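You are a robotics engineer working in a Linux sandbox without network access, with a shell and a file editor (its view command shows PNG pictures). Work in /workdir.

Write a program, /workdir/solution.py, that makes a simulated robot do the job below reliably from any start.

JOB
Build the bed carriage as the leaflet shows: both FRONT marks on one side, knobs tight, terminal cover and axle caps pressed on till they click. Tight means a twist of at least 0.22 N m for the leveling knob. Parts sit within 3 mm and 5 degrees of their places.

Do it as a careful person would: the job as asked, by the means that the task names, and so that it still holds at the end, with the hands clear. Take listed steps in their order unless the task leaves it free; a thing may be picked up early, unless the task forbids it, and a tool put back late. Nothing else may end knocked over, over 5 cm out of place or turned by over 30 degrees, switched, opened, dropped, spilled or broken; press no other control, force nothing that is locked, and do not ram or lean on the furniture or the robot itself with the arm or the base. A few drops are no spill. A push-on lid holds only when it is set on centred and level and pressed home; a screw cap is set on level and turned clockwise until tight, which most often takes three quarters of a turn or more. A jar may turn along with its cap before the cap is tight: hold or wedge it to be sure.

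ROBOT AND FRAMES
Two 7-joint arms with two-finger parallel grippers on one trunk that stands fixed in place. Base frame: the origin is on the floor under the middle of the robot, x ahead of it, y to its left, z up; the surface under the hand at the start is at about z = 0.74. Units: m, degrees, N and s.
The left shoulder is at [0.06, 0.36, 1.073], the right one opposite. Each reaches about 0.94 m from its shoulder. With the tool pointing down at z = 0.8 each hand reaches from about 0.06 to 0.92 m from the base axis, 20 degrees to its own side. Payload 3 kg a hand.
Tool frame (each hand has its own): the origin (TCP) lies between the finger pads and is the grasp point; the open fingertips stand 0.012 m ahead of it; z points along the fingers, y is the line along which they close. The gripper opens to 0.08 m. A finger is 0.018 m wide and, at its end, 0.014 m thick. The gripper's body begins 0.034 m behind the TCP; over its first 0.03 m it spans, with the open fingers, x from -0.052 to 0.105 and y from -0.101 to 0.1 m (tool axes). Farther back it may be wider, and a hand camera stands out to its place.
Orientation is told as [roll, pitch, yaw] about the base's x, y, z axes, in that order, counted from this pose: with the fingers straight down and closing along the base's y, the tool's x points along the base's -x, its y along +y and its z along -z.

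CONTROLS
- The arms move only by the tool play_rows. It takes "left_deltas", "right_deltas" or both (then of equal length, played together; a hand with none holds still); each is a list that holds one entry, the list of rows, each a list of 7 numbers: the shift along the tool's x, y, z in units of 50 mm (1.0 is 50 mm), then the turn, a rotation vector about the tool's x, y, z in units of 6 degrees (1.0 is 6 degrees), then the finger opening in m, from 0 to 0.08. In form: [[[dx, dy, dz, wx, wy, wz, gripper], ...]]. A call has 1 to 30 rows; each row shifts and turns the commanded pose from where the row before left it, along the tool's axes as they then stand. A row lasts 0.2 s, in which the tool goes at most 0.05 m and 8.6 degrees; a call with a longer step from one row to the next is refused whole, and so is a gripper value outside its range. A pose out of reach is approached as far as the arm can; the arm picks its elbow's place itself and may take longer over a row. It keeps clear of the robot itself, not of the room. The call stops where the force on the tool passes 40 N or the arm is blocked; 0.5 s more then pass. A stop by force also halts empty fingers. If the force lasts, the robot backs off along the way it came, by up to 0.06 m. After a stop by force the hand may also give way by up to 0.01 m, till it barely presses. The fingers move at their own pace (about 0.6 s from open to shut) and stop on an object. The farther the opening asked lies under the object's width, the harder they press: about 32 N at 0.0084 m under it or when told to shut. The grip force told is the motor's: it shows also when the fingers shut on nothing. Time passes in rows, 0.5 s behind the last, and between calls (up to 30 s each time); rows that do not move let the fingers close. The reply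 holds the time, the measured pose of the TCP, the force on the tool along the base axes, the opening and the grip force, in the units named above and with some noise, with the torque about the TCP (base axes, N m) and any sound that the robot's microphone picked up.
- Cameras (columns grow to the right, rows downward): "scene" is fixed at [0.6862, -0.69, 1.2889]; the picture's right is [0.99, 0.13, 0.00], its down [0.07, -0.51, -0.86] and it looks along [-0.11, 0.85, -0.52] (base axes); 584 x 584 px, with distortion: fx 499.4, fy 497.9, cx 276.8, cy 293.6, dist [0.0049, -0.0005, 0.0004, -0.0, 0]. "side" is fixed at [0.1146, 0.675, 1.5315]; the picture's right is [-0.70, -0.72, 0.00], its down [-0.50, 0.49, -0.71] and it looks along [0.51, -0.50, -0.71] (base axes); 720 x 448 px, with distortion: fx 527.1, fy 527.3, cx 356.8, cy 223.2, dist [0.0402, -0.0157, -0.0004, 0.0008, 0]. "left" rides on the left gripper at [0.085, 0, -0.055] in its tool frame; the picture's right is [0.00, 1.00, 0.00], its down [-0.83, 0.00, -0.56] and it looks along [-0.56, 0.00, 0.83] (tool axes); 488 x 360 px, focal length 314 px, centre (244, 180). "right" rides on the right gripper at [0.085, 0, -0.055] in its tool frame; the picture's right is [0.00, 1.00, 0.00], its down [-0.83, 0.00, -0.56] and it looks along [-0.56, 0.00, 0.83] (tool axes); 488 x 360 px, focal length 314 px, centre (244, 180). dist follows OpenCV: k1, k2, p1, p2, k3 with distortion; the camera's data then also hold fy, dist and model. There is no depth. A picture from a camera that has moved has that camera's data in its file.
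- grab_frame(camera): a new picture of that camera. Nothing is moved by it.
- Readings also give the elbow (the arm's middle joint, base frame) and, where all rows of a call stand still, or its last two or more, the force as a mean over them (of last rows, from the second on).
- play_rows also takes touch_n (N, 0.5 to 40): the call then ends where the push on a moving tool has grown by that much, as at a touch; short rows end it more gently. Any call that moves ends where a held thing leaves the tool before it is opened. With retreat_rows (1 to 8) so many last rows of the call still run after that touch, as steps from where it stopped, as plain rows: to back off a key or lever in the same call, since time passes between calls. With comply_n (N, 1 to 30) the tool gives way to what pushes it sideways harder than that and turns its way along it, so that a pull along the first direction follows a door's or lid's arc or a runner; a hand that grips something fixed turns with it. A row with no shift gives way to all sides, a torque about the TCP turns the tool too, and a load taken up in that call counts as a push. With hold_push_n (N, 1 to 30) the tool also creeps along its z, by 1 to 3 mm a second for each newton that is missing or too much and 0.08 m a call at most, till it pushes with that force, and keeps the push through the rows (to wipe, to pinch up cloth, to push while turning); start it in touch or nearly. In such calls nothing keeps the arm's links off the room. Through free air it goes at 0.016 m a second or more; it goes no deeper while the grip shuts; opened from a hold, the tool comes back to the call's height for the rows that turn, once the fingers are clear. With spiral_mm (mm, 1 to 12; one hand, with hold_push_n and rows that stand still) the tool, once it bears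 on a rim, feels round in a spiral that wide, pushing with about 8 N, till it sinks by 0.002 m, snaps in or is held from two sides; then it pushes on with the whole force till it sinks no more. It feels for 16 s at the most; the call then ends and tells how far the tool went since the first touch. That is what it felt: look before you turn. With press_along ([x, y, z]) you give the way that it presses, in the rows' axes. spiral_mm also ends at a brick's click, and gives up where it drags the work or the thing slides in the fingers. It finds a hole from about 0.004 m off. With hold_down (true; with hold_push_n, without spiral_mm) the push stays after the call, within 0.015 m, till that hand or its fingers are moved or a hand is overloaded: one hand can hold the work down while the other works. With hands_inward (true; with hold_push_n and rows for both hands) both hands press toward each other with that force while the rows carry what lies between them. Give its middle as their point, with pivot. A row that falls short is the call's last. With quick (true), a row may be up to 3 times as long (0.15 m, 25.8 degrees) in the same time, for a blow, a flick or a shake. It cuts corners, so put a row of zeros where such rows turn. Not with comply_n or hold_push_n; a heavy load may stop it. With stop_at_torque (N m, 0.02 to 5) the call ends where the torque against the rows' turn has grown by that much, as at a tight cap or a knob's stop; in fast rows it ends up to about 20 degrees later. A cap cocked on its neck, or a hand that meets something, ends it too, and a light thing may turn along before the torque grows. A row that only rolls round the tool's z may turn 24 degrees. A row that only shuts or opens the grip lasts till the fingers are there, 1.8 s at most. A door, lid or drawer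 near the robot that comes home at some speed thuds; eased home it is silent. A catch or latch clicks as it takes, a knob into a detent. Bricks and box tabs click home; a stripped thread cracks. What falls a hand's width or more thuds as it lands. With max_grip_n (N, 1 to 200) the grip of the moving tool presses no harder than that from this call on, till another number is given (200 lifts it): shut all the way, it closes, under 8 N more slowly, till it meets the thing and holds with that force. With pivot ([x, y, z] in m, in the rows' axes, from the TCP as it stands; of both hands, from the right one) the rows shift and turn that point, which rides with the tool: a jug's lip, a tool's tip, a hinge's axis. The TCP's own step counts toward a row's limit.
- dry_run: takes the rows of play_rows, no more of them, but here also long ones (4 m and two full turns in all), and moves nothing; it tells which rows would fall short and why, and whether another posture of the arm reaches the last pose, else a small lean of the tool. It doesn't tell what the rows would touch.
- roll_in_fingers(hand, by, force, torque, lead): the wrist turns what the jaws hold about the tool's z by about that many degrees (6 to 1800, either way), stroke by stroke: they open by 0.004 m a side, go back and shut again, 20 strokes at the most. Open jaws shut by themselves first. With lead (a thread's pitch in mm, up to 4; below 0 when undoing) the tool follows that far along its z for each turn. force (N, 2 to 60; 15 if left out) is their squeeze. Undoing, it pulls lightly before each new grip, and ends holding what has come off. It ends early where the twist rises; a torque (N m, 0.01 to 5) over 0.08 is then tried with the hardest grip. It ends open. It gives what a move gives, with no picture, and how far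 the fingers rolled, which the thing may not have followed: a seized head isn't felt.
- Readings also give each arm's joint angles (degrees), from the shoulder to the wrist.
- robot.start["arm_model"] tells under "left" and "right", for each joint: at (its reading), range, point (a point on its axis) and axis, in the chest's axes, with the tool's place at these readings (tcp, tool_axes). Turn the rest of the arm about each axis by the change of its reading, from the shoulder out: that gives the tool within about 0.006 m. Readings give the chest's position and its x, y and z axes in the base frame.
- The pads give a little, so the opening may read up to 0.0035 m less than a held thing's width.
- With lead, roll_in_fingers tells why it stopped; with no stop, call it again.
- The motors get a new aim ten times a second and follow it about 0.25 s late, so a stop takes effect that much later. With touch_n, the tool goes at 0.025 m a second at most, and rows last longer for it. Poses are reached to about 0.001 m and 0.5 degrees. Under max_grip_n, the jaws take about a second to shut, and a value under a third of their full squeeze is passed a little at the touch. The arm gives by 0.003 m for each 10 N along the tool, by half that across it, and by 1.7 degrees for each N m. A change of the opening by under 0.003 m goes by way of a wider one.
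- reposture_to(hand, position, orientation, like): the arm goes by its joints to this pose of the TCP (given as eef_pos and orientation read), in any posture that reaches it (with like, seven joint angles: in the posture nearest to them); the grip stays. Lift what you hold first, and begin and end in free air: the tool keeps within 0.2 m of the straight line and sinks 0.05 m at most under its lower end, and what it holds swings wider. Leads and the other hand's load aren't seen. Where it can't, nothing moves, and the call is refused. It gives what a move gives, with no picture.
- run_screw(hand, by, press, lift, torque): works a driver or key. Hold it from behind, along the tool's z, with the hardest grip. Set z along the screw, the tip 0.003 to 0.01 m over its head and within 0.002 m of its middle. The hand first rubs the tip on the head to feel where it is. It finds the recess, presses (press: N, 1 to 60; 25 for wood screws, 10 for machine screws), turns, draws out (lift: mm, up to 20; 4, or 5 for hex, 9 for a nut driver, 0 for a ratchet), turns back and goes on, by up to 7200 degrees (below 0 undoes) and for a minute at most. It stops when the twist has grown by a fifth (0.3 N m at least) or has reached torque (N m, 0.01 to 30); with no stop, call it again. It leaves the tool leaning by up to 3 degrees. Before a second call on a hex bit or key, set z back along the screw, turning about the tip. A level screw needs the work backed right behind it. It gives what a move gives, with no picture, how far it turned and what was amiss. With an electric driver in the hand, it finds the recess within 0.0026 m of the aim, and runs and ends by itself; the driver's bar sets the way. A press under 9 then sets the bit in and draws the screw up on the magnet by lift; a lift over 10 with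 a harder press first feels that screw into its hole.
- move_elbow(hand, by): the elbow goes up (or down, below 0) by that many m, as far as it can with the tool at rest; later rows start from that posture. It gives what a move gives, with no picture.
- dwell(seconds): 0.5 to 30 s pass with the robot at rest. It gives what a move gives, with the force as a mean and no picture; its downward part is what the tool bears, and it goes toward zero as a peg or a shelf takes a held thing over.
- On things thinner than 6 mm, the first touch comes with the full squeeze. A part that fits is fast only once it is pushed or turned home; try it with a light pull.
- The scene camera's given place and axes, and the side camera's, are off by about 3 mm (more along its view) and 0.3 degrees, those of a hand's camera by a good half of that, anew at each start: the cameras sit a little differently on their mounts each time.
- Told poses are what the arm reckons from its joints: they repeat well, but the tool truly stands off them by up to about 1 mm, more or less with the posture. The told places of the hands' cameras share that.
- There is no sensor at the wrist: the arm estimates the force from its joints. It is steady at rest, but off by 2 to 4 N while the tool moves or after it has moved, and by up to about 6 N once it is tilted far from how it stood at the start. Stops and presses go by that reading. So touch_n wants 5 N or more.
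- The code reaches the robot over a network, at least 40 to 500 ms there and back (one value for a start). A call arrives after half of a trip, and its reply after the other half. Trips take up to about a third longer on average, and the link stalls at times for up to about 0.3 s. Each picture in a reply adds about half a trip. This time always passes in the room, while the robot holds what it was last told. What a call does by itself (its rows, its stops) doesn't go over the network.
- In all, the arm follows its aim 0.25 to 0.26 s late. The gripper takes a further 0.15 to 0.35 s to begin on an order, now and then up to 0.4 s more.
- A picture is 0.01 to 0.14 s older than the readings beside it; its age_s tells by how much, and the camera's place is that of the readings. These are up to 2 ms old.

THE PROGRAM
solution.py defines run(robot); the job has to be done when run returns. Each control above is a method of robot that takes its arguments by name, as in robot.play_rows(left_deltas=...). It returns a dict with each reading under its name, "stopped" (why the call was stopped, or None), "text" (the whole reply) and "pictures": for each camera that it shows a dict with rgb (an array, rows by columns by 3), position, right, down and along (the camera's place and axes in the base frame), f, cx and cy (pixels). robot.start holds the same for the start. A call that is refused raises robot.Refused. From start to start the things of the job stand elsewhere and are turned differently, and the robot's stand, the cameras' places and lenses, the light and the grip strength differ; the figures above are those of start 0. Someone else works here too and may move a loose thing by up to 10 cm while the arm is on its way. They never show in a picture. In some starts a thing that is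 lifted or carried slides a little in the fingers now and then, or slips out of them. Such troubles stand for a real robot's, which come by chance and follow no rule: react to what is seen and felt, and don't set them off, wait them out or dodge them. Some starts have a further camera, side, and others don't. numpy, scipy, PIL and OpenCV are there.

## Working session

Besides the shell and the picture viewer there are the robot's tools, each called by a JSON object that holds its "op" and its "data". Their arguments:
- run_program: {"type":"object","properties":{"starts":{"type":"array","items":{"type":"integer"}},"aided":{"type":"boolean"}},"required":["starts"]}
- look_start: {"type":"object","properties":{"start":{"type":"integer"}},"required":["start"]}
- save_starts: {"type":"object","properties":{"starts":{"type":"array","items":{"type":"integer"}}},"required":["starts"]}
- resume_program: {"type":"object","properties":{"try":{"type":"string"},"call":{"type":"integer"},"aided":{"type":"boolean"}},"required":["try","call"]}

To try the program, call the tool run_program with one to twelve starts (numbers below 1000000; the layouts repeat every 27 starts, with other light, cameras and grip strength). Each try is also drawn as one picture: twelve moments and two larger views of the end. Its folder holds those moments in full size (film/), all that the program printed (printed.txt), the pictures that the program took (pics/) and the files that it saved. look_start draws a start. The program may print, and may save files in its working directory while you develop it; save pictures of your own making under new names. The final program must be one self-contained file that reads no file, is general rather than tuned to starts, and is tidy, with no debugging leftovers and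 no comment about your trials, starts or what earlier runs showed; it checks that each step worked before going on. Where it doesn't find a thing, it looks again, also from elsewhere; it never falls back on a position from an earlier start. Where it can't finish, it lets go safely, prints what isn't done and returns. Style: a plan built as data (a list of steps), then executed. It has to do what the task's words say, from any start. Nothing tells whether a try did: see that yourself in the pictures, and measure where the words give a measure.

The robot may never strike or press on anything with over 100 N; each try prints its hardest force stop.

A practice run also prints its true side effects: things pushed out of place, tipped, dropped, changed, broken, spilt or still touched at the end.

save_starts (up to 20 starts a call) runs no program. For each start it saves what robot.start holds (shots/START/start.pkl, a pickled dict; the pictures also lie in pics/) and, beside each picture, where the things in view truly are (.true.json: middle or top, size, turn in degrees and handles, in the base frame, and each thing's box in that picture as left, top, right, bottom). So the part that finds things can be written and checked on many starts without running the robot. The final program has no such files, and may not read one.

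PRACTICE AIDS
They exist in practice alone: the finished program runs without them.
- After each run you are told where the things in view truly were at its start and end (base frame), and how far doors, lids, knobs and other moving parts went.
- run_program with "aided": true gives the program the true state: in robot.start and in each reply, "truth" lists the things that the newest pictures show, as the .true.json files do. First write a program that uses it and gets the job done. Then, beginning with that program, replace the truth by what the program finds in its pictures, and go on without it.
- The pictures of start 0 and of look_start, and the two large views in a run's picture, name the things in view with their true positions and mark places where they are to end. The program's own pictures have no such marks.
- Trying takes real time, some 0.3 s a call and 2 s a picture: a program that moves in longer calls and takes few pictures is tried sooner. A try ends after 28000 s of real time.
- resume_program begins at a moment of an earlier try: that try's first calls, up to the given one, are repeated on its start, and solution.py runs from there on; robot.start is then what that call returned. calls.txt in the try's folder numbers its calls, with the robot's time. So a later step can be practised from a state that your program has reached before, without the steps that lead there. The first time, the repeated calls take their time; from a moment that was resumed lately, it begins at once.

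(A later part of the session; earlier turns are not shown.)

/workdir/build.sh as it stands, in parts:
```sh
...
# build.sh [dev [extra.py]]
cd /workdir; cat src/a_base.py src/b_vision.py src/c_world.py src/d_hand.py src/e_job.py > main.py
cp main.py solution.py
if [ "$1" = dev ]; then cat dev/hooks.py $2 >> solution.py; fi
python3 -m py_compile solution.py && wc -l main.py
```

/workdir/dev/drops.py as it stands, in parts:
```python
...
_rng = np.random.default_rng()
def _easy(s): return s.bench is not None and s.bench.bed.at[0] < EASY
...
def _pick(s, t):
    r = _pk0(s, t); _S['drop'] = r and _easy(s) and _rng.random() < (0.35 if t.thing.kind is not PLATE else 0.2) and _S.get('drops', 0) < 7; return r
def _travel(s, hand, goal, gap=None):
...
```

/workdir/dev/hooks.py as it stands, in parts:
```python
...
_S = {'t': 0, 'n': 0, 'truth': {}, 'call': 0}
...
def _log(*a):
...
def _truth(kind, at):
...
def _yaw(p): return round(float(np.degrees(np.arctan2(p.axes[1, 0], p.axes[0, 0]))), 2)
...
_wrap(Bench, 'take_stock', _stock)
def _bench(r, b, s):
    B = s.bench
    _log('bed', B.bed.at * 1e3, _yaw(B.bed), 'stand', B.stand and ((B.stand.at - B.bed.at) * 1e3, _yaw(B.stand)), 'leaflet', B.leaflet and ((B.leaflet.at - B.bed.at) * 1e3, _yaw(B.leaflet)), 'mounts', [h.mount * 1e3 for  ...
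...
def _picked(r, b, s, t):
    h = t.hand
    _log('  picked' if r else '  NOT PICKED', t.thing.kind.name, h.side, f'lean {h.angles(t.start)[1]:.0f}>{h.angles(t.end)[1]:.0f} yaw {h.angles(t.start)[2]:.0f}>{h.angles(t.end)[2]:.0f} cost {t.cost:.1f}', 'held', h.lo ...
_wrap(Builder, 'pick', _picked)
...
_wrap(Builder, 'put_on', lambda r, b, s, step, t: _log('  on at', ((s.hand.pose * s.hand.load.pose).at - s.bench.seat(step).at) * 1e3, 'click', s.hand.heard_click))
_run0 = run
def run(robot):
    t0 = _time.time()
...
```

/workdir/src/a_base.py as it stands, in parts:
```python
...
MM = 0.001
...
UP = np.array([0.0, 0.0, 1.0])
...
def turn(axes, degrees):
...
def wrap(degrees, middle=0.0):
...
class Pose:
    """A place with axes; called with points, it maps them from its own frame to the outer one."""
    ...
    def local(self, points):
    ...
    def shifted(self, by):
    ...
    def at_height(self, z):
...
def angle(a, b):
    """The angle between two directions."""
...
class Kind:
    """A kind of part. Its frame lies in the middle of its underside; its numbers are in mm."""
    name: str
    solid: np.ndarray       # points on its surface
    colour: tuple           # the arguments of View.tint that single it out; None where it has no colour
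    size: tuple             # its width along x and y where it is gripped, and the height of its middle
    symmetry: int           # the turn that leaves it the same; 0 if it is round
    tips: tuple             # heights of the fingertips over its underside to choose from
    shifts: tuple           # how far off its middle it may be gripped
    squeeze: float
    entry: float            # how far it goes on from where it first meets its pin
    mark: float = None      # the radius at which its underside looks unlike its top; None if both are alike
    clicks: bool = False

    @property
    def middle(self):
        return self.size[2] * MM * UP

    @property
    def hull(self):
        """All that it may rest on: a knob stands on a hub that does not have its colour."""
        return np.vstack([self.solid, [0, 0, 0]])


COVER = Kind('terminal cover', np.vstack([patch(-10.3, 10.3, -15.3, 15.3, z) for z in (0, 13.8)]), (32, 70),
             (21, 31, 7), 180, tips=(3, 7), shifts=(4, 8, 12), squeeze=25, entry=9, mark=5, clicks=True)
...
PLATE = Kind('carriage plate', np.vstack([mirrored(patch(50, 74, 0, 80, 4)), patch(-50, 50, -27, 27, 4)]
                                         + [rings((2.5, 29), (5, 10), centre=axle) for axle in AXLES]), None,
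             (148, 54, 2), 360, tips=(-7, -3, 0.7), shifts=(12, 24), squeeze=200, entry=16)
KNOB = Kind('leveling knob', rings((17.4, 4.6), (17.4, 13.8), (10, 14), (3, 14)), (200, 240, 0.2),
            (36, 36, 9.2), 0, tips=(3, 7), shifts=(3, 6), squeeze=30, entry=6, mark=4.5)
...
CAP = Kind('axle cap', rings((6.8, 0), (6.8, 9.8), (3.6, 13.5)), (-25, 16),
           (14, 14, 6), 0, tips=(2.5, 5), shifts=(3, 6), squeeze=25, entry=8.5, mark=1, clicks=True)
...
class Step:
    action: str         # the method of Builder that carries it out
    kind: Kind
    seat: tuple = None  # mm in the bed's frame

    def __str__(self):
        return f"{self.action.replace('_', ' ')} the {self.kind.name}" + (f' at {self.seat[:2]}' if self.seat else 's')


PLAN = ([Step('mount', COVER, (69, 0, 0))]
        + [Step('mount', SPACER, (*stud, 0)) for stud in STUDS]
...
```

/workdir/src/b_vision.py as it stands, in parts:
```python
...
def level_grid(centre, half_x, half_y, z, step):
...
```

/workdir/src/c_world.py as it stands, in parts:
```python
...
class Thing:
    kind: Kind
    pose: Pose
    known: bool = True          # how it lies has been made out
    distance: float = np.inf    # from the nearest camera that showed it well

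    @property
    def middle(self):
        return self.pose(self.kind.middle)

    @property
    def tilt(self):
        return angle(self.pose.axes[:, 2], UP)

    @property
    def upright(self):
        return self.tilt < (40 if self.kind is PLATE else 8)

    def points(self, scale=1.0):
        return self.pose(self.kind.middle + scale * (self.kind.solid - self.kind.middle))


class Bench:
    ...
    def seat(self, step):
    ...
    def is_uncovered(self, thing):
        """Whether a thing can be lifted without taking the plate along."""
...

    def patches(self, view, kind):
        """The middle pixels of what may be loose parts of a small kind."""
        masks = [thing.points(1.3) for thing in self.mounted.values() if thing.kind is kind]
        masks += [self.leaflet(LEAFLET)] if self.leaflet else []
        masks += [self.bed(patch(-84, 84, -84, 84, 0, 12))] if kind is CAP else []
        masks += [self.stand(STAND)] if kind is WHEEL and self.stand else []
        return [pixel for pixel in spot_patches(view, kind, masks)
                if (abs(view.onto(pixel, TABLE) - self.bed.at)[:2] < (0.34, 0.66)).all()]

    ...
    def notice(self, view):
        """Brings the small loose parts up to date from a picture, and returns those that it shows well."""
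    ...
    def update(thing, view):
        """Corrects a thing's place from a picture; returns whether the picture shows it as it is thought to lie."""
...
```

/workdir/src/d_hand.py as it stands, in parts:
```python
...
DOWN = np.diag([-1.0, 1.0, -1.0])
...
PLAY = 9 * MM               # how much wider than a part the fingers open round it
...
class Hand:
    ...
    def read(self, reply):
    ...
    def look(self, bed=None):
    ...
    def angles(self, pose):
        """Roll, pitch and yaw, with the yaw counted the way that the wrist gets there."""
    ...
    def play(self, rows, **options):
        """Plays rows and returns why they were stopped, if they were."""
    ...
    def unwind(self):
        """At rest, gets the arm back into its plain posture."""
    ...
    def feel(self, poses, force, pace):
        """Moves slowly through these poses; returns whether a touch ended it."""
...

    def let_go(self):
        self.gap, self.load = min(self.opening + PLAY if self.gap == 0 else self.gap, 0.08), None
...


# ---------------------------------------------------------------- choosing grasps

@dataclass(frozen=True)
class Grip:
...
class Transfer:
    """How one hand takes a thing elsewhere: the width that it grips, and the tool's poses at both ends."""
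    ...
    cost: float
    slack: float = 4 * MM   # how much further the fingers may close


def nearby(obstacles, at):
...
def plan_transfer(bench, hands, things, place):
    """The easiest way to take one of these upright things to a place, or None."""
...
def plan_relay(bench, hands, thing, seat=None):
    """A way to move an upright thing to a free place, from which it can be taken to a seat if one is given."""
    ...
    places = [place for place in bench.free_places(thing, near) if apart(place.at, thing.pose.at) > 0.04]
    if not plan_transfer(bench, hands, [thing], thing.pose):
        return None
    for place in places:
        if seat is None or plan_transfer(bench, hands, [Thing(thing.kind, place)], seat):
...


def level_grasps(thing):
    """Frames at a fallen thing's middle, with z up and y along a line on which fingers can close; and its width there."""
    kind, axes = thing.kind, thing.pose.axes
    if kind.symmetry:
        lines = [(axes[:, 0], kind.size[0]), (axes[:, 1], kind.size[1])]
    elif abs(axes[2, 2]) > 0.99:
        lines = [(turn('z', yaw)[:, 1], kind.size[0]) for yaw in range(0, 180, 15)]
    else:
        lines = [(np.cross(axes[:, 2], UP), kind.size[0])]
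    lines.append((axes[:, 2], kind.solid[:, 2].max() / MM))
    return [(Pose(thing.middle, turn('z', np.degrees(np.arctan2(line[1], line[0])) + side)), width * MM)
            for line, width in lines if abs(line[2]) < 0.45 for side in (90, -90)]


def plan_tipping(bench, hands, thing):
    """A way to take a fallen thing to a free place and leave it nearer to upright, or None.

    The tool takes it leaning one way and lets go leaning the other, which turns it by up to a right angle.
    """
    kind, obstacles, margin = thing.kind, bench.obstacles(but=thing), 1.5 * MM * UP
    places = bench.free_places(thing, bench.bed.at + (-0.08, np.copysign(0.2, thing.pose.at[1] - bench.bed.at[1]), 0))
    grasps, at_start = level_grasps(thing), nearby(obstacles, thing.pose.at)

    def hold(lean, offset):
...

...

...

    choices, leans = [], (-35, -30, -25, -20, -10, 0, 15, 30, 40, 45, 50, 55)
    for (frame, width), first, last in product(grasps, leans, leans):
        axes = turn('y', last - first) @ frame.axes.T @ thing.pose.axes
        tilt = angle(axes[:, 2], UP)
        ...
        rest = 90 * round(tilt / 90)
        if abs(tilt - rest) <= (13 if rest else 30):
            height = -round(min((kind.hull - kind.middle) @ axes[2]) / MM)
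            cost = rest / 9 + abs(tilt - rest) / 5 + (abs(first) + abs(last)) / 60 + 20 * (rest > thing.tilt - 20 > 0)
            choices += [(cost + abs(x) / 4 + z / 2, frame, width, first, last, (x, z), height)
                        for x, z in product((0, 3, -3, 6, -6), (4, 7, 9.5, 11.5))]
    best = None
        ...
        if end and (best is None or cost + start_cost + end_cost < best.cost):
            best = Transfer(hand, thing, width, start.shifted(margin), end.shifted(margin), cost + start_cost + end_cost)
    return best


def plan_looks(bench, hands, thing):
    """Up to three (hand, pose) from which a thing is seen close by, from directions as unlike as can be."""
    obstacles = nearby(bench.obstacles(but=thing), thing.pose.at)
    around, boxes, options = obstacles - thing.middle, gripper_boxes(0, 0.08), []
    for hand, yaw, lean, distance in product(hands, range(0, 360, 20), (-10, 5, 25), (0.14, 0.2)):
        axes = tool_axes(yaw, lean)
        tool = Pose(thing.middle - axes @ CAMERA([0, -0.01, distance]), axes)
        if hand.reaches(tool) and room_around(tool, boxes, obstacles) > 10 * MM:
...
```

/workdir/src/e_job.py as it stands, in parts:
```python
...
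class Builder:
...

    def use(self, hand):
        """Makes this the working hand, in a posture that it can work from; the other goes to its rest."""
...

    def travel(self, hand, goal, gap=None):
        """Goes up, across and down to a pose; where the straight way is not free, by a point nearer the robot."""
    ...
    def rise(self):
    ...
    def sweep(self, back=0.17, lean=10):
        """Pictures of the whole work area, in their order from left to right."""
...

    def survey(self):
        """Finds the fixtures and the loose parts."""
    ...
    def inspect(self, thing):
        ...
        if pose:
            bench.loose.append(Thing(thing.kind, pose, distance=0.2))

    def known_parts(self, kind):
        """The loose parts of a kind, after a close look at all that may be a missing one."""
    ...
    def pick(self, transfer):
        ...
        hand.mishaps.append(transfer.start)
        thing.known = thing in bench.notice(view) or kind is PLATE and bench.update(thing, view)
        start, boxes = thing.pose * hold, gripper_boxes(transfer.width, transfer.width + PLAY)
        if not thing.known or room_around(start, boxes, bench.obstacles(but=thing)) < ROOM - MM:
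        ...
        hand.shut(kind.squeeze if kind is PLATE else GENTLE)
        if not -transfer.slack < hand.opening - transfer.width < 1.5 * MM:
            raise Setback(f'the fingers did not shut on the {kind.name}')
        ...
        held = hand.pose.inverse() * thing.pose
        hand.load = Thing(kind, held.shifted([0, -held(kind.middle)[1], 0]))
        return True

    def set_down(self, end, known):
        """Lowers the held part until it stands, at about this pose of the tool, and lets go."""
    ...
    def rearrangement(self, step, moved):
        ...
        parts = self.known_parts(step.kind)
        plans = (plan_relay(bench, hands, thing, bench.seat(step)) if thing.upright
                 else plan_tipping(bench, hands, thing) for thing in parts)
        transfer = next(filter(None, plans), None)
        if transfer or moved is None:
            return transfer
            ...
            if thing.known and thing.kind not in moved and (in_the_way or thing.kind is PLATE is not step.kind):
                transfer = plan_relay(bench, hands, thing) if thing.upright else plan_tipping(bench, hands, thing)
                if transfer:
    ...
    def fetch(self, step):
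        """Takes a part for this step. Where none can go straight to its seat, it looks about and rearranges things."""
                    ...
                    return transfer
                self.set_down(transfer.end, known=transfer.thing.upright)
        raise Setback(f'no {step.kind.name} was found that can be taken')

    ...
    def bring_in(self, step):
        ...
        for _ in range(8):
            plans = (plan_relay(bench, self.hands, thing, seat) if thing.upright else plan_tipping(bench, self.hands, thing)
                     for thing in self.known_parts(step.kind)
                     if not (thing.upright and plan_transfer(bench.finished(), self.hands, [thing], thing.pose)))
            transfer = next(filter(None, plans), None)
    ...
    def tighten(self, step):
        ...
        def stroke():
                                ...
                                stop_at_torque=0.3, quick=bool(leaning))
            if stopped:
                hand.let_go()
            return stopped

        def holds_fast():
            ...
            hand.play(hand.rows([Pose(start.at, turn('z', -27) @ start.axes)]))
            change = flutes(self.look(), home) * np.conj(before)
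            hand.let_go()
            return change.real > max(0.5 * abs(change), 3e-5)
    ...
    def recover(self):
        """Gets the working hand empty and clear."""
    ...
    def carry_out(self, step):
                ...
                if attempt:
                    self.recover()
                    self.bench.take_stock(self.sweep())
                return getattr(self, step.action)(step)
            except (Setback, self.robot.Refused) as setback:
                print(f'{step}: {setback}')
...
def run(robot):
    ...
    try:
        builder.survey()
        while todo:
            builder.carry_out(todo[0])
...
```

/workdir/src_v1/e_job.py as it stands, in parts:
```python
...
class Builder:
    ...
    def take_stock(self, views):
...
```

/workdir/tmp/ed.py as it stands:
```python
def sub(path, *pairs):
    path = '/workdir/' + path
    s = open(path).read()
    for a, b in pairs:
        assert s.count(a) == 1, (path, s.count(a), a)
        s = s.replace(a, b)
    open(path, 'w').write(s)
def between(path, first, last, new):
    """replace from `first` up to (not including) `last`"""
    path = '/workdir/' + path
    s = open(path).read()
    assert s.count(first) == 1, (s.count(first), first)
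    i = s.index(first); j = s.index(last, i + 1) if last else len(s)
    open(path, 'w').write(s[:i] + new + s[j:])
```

```bash
cd /workdir/tmp && python3 - <<'E'
from ed import *
between('src/d_hand.py', "    def let_go(self):", "\n\n# ---------------------------------------------------------------- choosing", '''    def let_go(self, gap=None):
        self.gap, self.load = gap or min(self.opening + PLAY, 0.08), None
        self.play([[0] * 6 + [self.gap]])
''')
between('src/e_job.py', "    def use(self, hand):", "    def travel(", '''    def park(self, hand):
        self.travel(hand, hand.rest, 0.08)
        if hand.wound > 15:
            hand.unwind()

    def use(self, hand):
        """Makes this the working hand, in a posture that it can work from; the other goes to its rest."""
        for other in self.hands:
            if other is not hand and not other.resting:
                self.park(other)
        if hand.wound > 50:
            self.park(hand)
        self.hand = hand
        return hand

''')
sub('src/e_job.py',
("""            if stopped:
                hand.let_go()
""", """            if stopped:
                hand.let_go(wide)
"""),
("""np.conj(before)
            hand.let_go()""", """np.conj(before)
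            hand.let_go(wide)"""),
("bench.loose.append(Thing(thing.kind, pose, distance=0.2))", "bench.loose.append(Thing(thing.kind, pose, distance=0.2, trusted=True))"),
("""        thing.known = thing in bench.notice(view) or kind is PLATE and bench.update(thing, view)
""", """        if kind is PLATE or thing.trusted:
            thing.known, thing.trusted = bench.update(thing, view) or thing.trusted, False
        else:
            thing.known = thing in bench.notice(view)
"""),
("""        hand.load = Thing(kind, held.shifted([0, -held(kind.middle)[1], 0]))
        return True
""", """        hand.load = Thing(kind, held.shifted([0, -held(kind.middle)[1], 0]))
        hand.feel([hand.aim.shifted(bench.way_out(thing))], 8, 3 * MM)
        return True
"""),
("""        plans = (plan_relay(bench, hands, thing, bench.seat(step)) if thing.upright
                 else plan_tipping(bench, hands, thing) for thing in parts)
        transfer = next(filter(None, plans), None)
""", """        transfer = next(filter(None, (plan_move(bench, hands, thing, bench.seat(step)) for thing in parts)), None)
"""),
("transfer = plan_relay(bench, hands, thing) if thing.upright else plan_tipping(bench, hands, thing)", "transfer = plan_move(bench, hands, thing)"),
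("""            plans = (plan_relay(bench, self.hands, thing, seat) if thing.upright else plan_tipping(bench, self.hands, thing)
                     for thing in self.known_parts(step.kind)
""", """            plans = (plan_move(bench, self.hands, thing, seat) for thing in self.known_parts(step.kind)
"""),
("""                self.set_down(transfer.end, known=transfer.thing.upright)
        raise""", """                self.set_down(transfer.end, transfer.tidy)
        raise"""),
("""                self.set_down(transfer.end, known=transfer.thing.upright)
""", """                self.set_down(transfer.end, transfer.tidy)
"""),
("if not -transfer.slack < hand.opening - transfer.width < 1.5 * MM:", "if not (transfer.width if transfer.tidy else kind.thickness) - 4 * MM < hand.opening < transfer.width + 1.5 * MM:"),
)
sub('src/a_base.py', ('''    @property
    def hull(self):''', '''    @property
    def thickness(self):
        return np.ptp(self.solid, axis=0).min()

    @property
    def hull(self):'''))
sub('src/c_world.py',
("""    distance: float = np.inf    # from the nearest camera that showed it well
""", """    distance: float = np.inf    # from the nearest camera that showed it well
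    trusted: bool = False       # it has been seen from several sides, and no hand has gone for it since
"""),
('''    def patches(self, view, kind):''', '''    def way_out(self, thing):
        """The least level shift that brings a small thing out from under what is mounted."""
        over = np.vstack([np.zeros((0, 3))] + [other.points() for other in self.mounted.values()]) - thing.middle
        over = over[over[:, 2] > thing.kind.middle[2], :2]
        radius = np.hypot(*(thing.points() - thing.middle)[:, :2].T).max()
        shifts = sorted(level_grid((0, 0), 30 * MM, 30 * MM, 0, 3 * MM).reshape(-1, 3), key=np.linalg.norm)
        clear = (shift for shift in shifts if np.hypot(*(over - shift[:2]).T).min(initial=1) > radius + MM)
        return next(clear, shifts[0]).round(4) * (thing.kind is not PLATE)

    def patches(self, view, kind):'''))
sub('src/d_hand.py',
("""    slack: float = 4 * MM   # how much further the fingers may close
""", """    tidy: bool = True       # the thing is upright in the fingers, and so it is known how it comes to stand
"""),
("""    if not plan_transfer(bench, hands, [thing], thing.pose):
        return None
    for place in places:""", "    for place in places:"),
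('''    """A way to take a fallen thing to a free place and leave it nearer to upright, or None.

    The tool takes it leaning one way and lets go leaning the other, which turns it by up to a right angle.
    """''', '''    """A way to take a thing that lies anyhow to a free place, if it can be so that it is nearer to upright; or None.

    The tool takes it leaning one way and lets go leaning the other, which turns it by up to a right angle.
    Where it is hemmed in, the fingers may close on it aslant and it is only carried.
    """'''),
("""    grasps, at_start = level_grasps(thing), nearby(obstacles, thing.pose.at)
""", """    at_start = nearby(obstacles, thing.pose.at)
"""),
("""    for (frame, width), first, last in product(grasps, leans, leans):
""", """    for (frame, width, aslant), first, last in product(level_grasps(thing), leans, leans):
        if aslant and first != last:
            continue
"""),
("""        if abs(tilt - rest) <= (13 if rest else 30):
""", """        if abs(tilt - rest) <= (13 if rest else 30) or first == last:
"""),
("""            cost = rest / 9 + abs(tilt - rest) / 5 + (abs(first) + abs(last)) / 60 + 20 * (rest > thing.tilt - 20 > 0)
""", """            cost = (rest / 9 + abs(tilt - rest) / 5 + (abs(first) + abs(last)) / 60
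                    + 20 * (rest > thing.tilt - 20 > 0 or first == last) + 6 * aslant)
"""),
("for x, z in product((0, 3, -3, 6, -6), (4, 7, 9.5, 11.5))]", "for x, z in product((0, 3, -3, 6, -6, 7.5, -7.5), (4, 7, 9.5, 11.5))]"),
("""            best = Transfer(hand, thing, width, start.shifted(margin), end.shifted(margin), cost + start_cost + end_cost)
    return best
""", '''            best = Transfer(hand, thing, width, start.shifted(margin), end.shifted(margin),
                            cost + start_cost + end_cost, tidy=False)
    return best


def plan_move(bench, hands, thing, seat=None):
    """A way to take any thing to a free place, or None."""
    if thing.upright and plan_transfer(bench, hands, [thing], thing.pose):
        return plan_relay(bench, hands, thing, seat)
    return plan_tipping(bench, hands, thing) if thing.kind is not PLATE and bench.is_uncovered(thing) else None
'''))
between('src/d_hand.py', "def level_grasps(thing):", "def plan_tipping", '''def level_grasps(thing):
    """Frames at a thing's middle, z up and y the line that fingers close on; with its width there, and if aslant."""
    kind, axes = thing.kind, thing.pose.axes
    if kind.symmetry:
        lines = [(axes[:, 0], kind.size[0]), (axes[:, 1], kind.size[1])]
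    elif abs(axes[2, 2]) > 0.99:
        lines = [(turn('z', yaw)[:, 1], kind.size[0]) for yaw in range(0, 180, 15)]
    else:
        lines = [(np.cross(axes[:, 2], UP), kind.size[0])]
    lines.append((axes[:, 2], kind.solid[:, 2].max() / MM))
    square = [(Pose(thing.middle, turn('z', np.degrees(np.arctan2(line[1], line[0])) + side)), width * MM, False)
              for line, width in lines if abs(line[2]) < 0.45 for side in (90, -90)]
    frames = [Pose(thing.middle, turn('z', yaw)) for yaw in range(0, 360, 15) if len(square) < 24]
    return square + [(frame, round(2 * abs(frame.local(thing.points())[:, 1]).max(), 3), True) for frame in frames]


''')
E
cd .. && ./build.sh && cat tmp/p4.py | head -50; sed -n '/^def plan_tipping/,/^def plan_move/p' src/d_hand.py
```

```text
1475 main.py
from plan1 import *
B,be,b=setup(2)
for kind in SMALL_KINDS:
  for tilt in (90,180):
    t=min(be.parts(kind),key=lambda t:t.pose.at[0]); old=t.pose
    ax=turn('ZY',[40,tilt]); h=-min((kind.solid-kind.middle)@ax[2]); t.pose=Pose(np.array([*old.at[:2],TABLE+h])-ax@kind.middle,ax)
    t0=time.time(); tr=plan_tipping(be,B.hands,t); t1=time.time(); L=plan_looks(be,B.hands,t); t2=time.time()
    if tr:
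        e=tr.end*tr.start.inverse()*t.pose
        print(kind.name,tilt,tr.hand.side,tr.hand.angles(tr.start),tr.hand.angles(tr.end),tr.start.local(t.middle)*1e3,round(tr.cost,1),'end tilt',round(angle(e.axes[:,2],UP)),(e(kind.middle)-b.at+[0,0,.013])*1e3,round(t1-t0,1),round(t2-t1,1),[(h.side[0],h.angles(p)[1:]) for h,p in L])
    else: print(kind.name,tilt,None)
    t.pose=old
def plan_tipping(bench, hands, thing):
    """A way to take a thing that lies anyhow to a free place, if it can be so that it is nearer to upright; or None.

    The tool takes it leaning one way and lets go leaning the other, which turns it by up to a right angle.
    Where it is hemmed in, the fingers may close on it aslant and it is only carried.
    """
    kind, obstacles, margin = thing.kind, bench.obstacles(but=thing), 1.5 * MM * UP
    places = bench.free_places(thing, bench.bed.at + (-0.08, np.copysign(0.2, thing.pose.at[1] - bench.bed.at[1]), 0))
    at_start = nearby(obstacles, thing.pose.at)

    def hold(lean, offset):
        return Pose(-margin, tool_axes(0, lean)) * Pose([-offset[0] * MM, 0, -offset[1] * MM])

    @cache
    def start_for(hand, frame, width, lean, offset):
        return best_stance(hand, [frame * hold(lean, offset)], width, at_start)

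    @cache
    def end_for(hand, height, width, lean, offset):
        for place, lift in product(places[:8], (0, 2, 4)):
            tools = [place.shifted((height + lift) * MM * UP).turned(yaw) * hold(lean, offset) for yaw in range(0, 360, 30)]
            end, cost = best_stance(hand, tools, width, nearby(obstacles, place.at))
            if end:
                return end, cost + lift / 3
        return None, np.inf

    choices, leans = [], (-35, -30, -25, -20, -10, 0, 15, 30, 40, 45, 50, 55)
    for (frame, width, aslant), first, last in product(level_grasps(thing), leans, leans):
        if aslant and first != last:
            continue
        axes = turn('y', last - first) @ frame.axes.T @ thing.pose.axes
        tilt = angle(axes[:, 2], UP)
        tilt = min(tilt, 180 - tilt) if kind.mark is None else tilt
        rest = 90 * round(tilt / 90)
        if abs(tilt - rest) <= (13 if rest else 30) or first == last:
            height = -round(min((kind.hull - kind.middle) @ axes[2]) / MM)
            cost = (rest / 9 + abs(tilt - rest) / 5 + (abs(first) + abs(last)) / 60
                    + 20 * (rest > thing.tilt - 20 > 0 or first == last) + 6 * aslant)
            choices += [(cost + abs(x) / 4 + z / 2, frame, width, first, last, (x, z), height)
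                        for x, z in product((0, 3, -3, 6, -6, 7.5, -7.5), (4, 7, 9.5, 11.5))]
    best = None
    for (cost, frame, width, first, last, offset, height), hand in product(sorted(choices, key=itemgetter(0)), hands):
        if best and cost >= best.cost - 1:
            break
        start, start_cost = start_for(hand, frame, width, first, offset)
        end, end_cost = end_for(hand, height, width, last, offset) if start else (None, np.inf)
        if end and (best is None or cost + start_cost + end_cost < best.cost):
            best = Transfer(hand, thing, width, start.shifted(margin), end.shifted(margin),
                            cost + start_cost + end_cost, tidy=False)
    return best


def plan_move(bench, hands, thing, seat=None):
```

```bash
cd /workdir/tmp && python3 - <<'E'
from ed import *
sub('src/d_hand.py', ("+ 20 * (rest > thing.tilt - 20 > 0 or first == last) + 6 * aslant)", "+ (26 if aslant else 20 * (rest > thing.tilt - 20 > 0)))"))
sub('src/a_base.py',
("""    kind: Kind
    seat: tuple = None  # mm in the bed's frame

    def __str__(self):
        return f"{self.action.replace('_', ' ')} the {self.kind.name}" + (f' at {self.seat[:2]}' if self.seat else 's')
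""", """    kind: Kind = None
    seat: tuple = None  # mm in the bed's frame

    def __str__(self):
        what = f'{self.kind.name} at {self.seat[:2]}' if self.seat else f'{self.kind.name}s' if self.kind else 'table'
        return f"{self.action.replace('_', ' ')} the {what}"
"""),
("PLAN = ([Step('mount', COVER, (69, 0, 0))]", "PLAN = ([Step('survey'), Step('mount', COVER, (69, 0, 0))]"))
sub('src/e_job.py',
("    def survey(self):", "    def survey(self, _):"),
("""                    self.recover()
                    self.bench.take_stock(self.sweep())
""", """                    self.recover()
                if attempt and step.kind:
                    self.bench.take_stock(self.sweep())
"""),
("        builder.survey()\n", ""))
sub('dev/hooks.py', ("def _bench(r, b, s):", "def _bench(r, b, s, _):"),
("_run0 = run\n", """_fl0 = flutes
def flutes(v, k):
    c = _fl0(v, k); t = _truth(KNOB, k(KNOB.middle))
    _log('  flutes', round(abs(c), 3), 'at', round(np.degrees(-np.angle(c)) / 20, 1), 'fit', (_S['fit'].at - k(KNOB.middle)) * 1e3, *(['true', round(wrap(20 * (t['yaw'] - _yaw(k))) / 20, 1), t['yaw'], t['foot_top_z']] if t else []))
    return c
_run0 = run
"""),
("f'lean {h.angles(t.start)[1]:.0f}", "'' if t.tidy else 'UNTIDY', f'lean {h.angles(t.start)[1]:.0f}"))
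E
cd .. && cat >> dev/drops.py <<'E'
E
cat dev/drops.py > dev/drops2.py; cat >> dev/drops2.py <<'E'
_mt0 = Builder.mount
def _mount(s, step):
    if step.kind is not CAP or not _easy(s): return _mt0(s, step)
    B = s.bench
    for at in ((_rng.uniform(-40, 40), _rng.uniform(40, 65)), (_rng.uniform(-40, 40), -_rng.uniform(40, 65)), (-58, _rng.uniform(-25, 25))):
        t = s.fetch(step); _S['drop'] = False; h = s.hand
        s.travel(h, Pose(B.bed([at[0] * MM, at[1] * MM, 0]), h.aim.axes).at_height(0.825 if at[0] > -50 else 0.815)); h.let_go(); s.rise()
        _log('CAP LET FALL', at)
    _log('SWEEP'); s.sweep()
    for at in ((0, 54, 0), (0, -54, 0)):
        _log('LOOKS', at)
        for h, p in plan_looks(B, s.hands, Thing(CAP, B.bed * Pose(MM * np.array(at)))):
            s.travel(s.use(h), p, 0.08); s.look()
    # unwinding test
    h = s.use(s.hands[0]); s.travel(h, Pose([0.45, 0.42, 1.0], DOWN)); h.read(s.robot.move_elbow(hand='left', by=-0.03)); h.aim = h.pose; _log('LOW', h.joints)
    s.travel(h, Pose([0.7, 0.3, 0.95], DOWN)); _log('FAR', h.joints); s.park(h)
    raise KeyError('end of experiment')
Builder.mount = _mount
E
sed -i 's/(0.35 if t.thing.kind is not PLATE else 0.2)/(0.25 if t.thing.kind is not PLATE else 0.25)/' dev/drops2.py
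./build.sh dev dev/drops2.py; cd tmp; timeout 500 python3 p4.py | cut -c1-150; cat plan1.py | head -40
```

```text
1476 main.py
terminal cover 90 right [  0. -20. 220.] [  0.  50. 120.] [-0.  0.  7.] 12.5 end tilt 20 [-145.   95.   12.] 3.4 0.1 [('l', array([ -10., -160.])), ('
terminal cover 180 right [  0.  50. 130.] [  0. -35.  90.] [-3.  0. 11.] 22.2 end tilt 95 [-145.   95.   20.] 1.6 0.1 [('l', array([ -10., -160.])), (
silicone spacer 90 left [   0.   50. -140.] [   0.  -25. -120.] [-3.  0.  9.] 12.0 end tilt 165 [-145.   20.   10.] 2.8 0.1 [('r', array([-10., 180.])
silicone spacer 180 left [ 0. -0. -0.] [  0.  -0. -30.] [0. 0. 7.] 3.9 end tilt 180 [-145.   20.    9.] 0.5 0.1 [('r', array([-10., 180.])), ('r', arr
leveling knob 90 right [ 0. 50. 40.] [  0. -30.  90.] [ 0. -0.  4.] 7.7 end tilt 10 [ -85. -205.   13.] 1.5 0.1 [('r', array([-10., 160.])), ('r', arr
leveling knob 180 right [ 0. 50.  0.] [  0. -30.  90.] [-7.  0.  9.] 21.0 end tilt 100 [ -85. -205.   18.] 1.6 0.1 [('r', array([-10., 160.])), ('r', 
guide wheel 90 left [   0.   40. -140.] [  0. -30.  -0.] [ 0.  0. 11.] 14.1 end tilt 160 [ -85. -205.    8.] 3.7 0.1 [('l', array([ -10., -180.])), ('
guide wheel 180 left [ 0. -0. -0.] [  0.  -0. -30.] [0. 0. 9.] 5.3 end tilt 180 [ -85. -205.    5.] 1.2 0.1 [('l', array([ -10., -180.])), ('l', array
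axle cap 90 right [ 0. 45. 40.] [  0. -30.  90.] [-3.  0. 11.] 12.0 end tilt 15 [ -85. -205.    8.] 1.1 0.0 [('r', array([-10., 140.])), ('r', array([
axle cap 180 right [  0.  50. -45.] [  0. -30.  90.] [-3.  0. 11.] 21.8 end tilt 100 [ -85. -205.    9.] 2.7 0.0 [('r', array([-10., 140.])), ('r', ar
import sys,time,pickle,glob,json
exec(open('/workdir/main.py').read())
np.set_printoptions(precision=0,suppress=True,linewidth=200)
class R: Refused=KeyError
def setup(s):
    r=R(); r.start=pickle.load(open(f'/workdir/shots/{s}/start.pkl','rb')); B=Builder(r)
    b=spot_bed([View(p,opening=.08 if k in('left','right') else None) for k,p in r.start['pictures'].items()])
    b.at[:2]=np.round((b.at[:2]-.01)/.05)*.05+.01
    B.bench=be=Bench(b); be.stand=Pose(b.at+[.014,.253,-.013])
    T={tuple(t['centre']):t for f in glob.glob(f'/workdir/shots/{s}/pics/*.true.json') for t in json.load(open(f))['things']}
    for t in T.values():
        k=[k for k in SMALL_KINDS+(PLATE,) if k.name==t['name']][0]
        be.loose.append(Thing(k,Pose([*t['centre'][:2],t['centre'][2]-.0145 if k is PLATE else .74],turn('z',t['yaw']+90) if k.symmetry else np.eye(3))))
    be.ground=np.vstack([be.bed(NEST),be.stand(STAND)]+[t.points() for t in be.loose])
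    for h in B.hands: h.aim=h.rest
    return B,be,b
if __name__=='__main__':
  for s in (map(int,sys.argv[1:]) if len(sys.argv)>1 else range(27)):
    B,be,b=setup(s); out=[];t0=time.time()
    def desc(tr): return f'{tr.thing.kind.name.split()[1][:2]}:{tr.hand.side[0]}'+(f'{tr.hand.angles(tr.end)[1]:.0f}' if abs(tr.hand.angles(tr.end)[1])>1 else '')
    def pick(tr): be.loose.remove(tr.thing); B.hand=tr.hand; B.tr=tr; return True
    def sd(e,known): p=e*B.tr.start.inverse()*B.tr.thing.pose; be.loose.append(Thing(B.tr.thing.kind,p)); out.append(f'{{{desc(B.tr)}>{(p.at-b.at)[:2]*1e3}}}')
    B.pick=pick;B.set_down=sd;be.take_stock=lambda v:None;B.sweep=lambda *a:None
    for st in PLAN:
        if st.action=='bring_in': B.bring_in(st); continue
        if st.action!='mount':
            k=be.mounted[st.seat]; k.pose=k.pose.shifted(-THREAD*UP)
            out[-1]+='('+','.join(str(plan_strokes(h,k.pose.at,be.obstacles(but=k))[1]) for h in B.hands)+')'; continue
        try: out.append(desc(B.fetch(st)))
        except Setback as e: out.append(f'FAIL[{st.kind.name} left {len(be.parts(st.kind))}]')
        be.mounted[st.seat]=Thing(st.kind,be.seat(st))
    print(s,' '.join(out),round(time.time()-t0),flush=True)
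```

```bash
cd /workdir && ls && cat build.sh && wc -l src/*.py dev/*.py && cat tmp/sum.sh
```

```text
__pycache__
build.sh
dev
main.py
pics
runs
shots
solution.py
src
src_v1
src_v2
start0
tmp
#!/bin/bash
# build.sh [dev [extra.py]]
cd /workdir; cat src/a_base.py src/b_vision.py src/c_world.py src/d_hand.py src/e_job.py > main.py
cp main.py solution.py
if [ "$1" = dev ]; then cat dev/hooks.py $2 >> solution.py; fi
python3 -m py_compile solution.py && wc -l main.py
  186 src/a_base.py
  363 src/b_vision.py
  171 src/c_world.py
  397 src/d_hand.py
  359 src/e_job.py
   33 dev/base0.py
   52 dev/base1.py
   19 dev/drops.py
   37 dev/drops2.py
    4 dev/fast.py
   92 dev/hooks.py
   27 dev/mk_tip.py
   19 dev/mont.py
   34 dev/posture.py
   71 dev/tip.py
   14 dev/util.py
 1878 total
#!/bin/bash
# sum.sh run : troubles only
for d in /workdir/runs/$1_start${3:-*}; do echo "== $d picks $(grep -c '  picked' $d/log.txt) done $(grep -c 'done:' $d/log.txt)"; grep -E "SETBACK|SKIPPED|left the tool|seated False|Traceback|Error|wall|force on|blocked|short by|INSPECTED|NOT PICKED|SET DOWN|JOINTS" $d/log.txt | sed -E 's/leveling |terminal |silicone |guide |axle |carriage //g; s/INSPECTED ([a-z]+) \[[^]]*\] -> /I \1 /; s/ yaw [-0-9.]+ foot/ foot/; s/ +/ /g' | cut -c1-${2:-170}; done
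```

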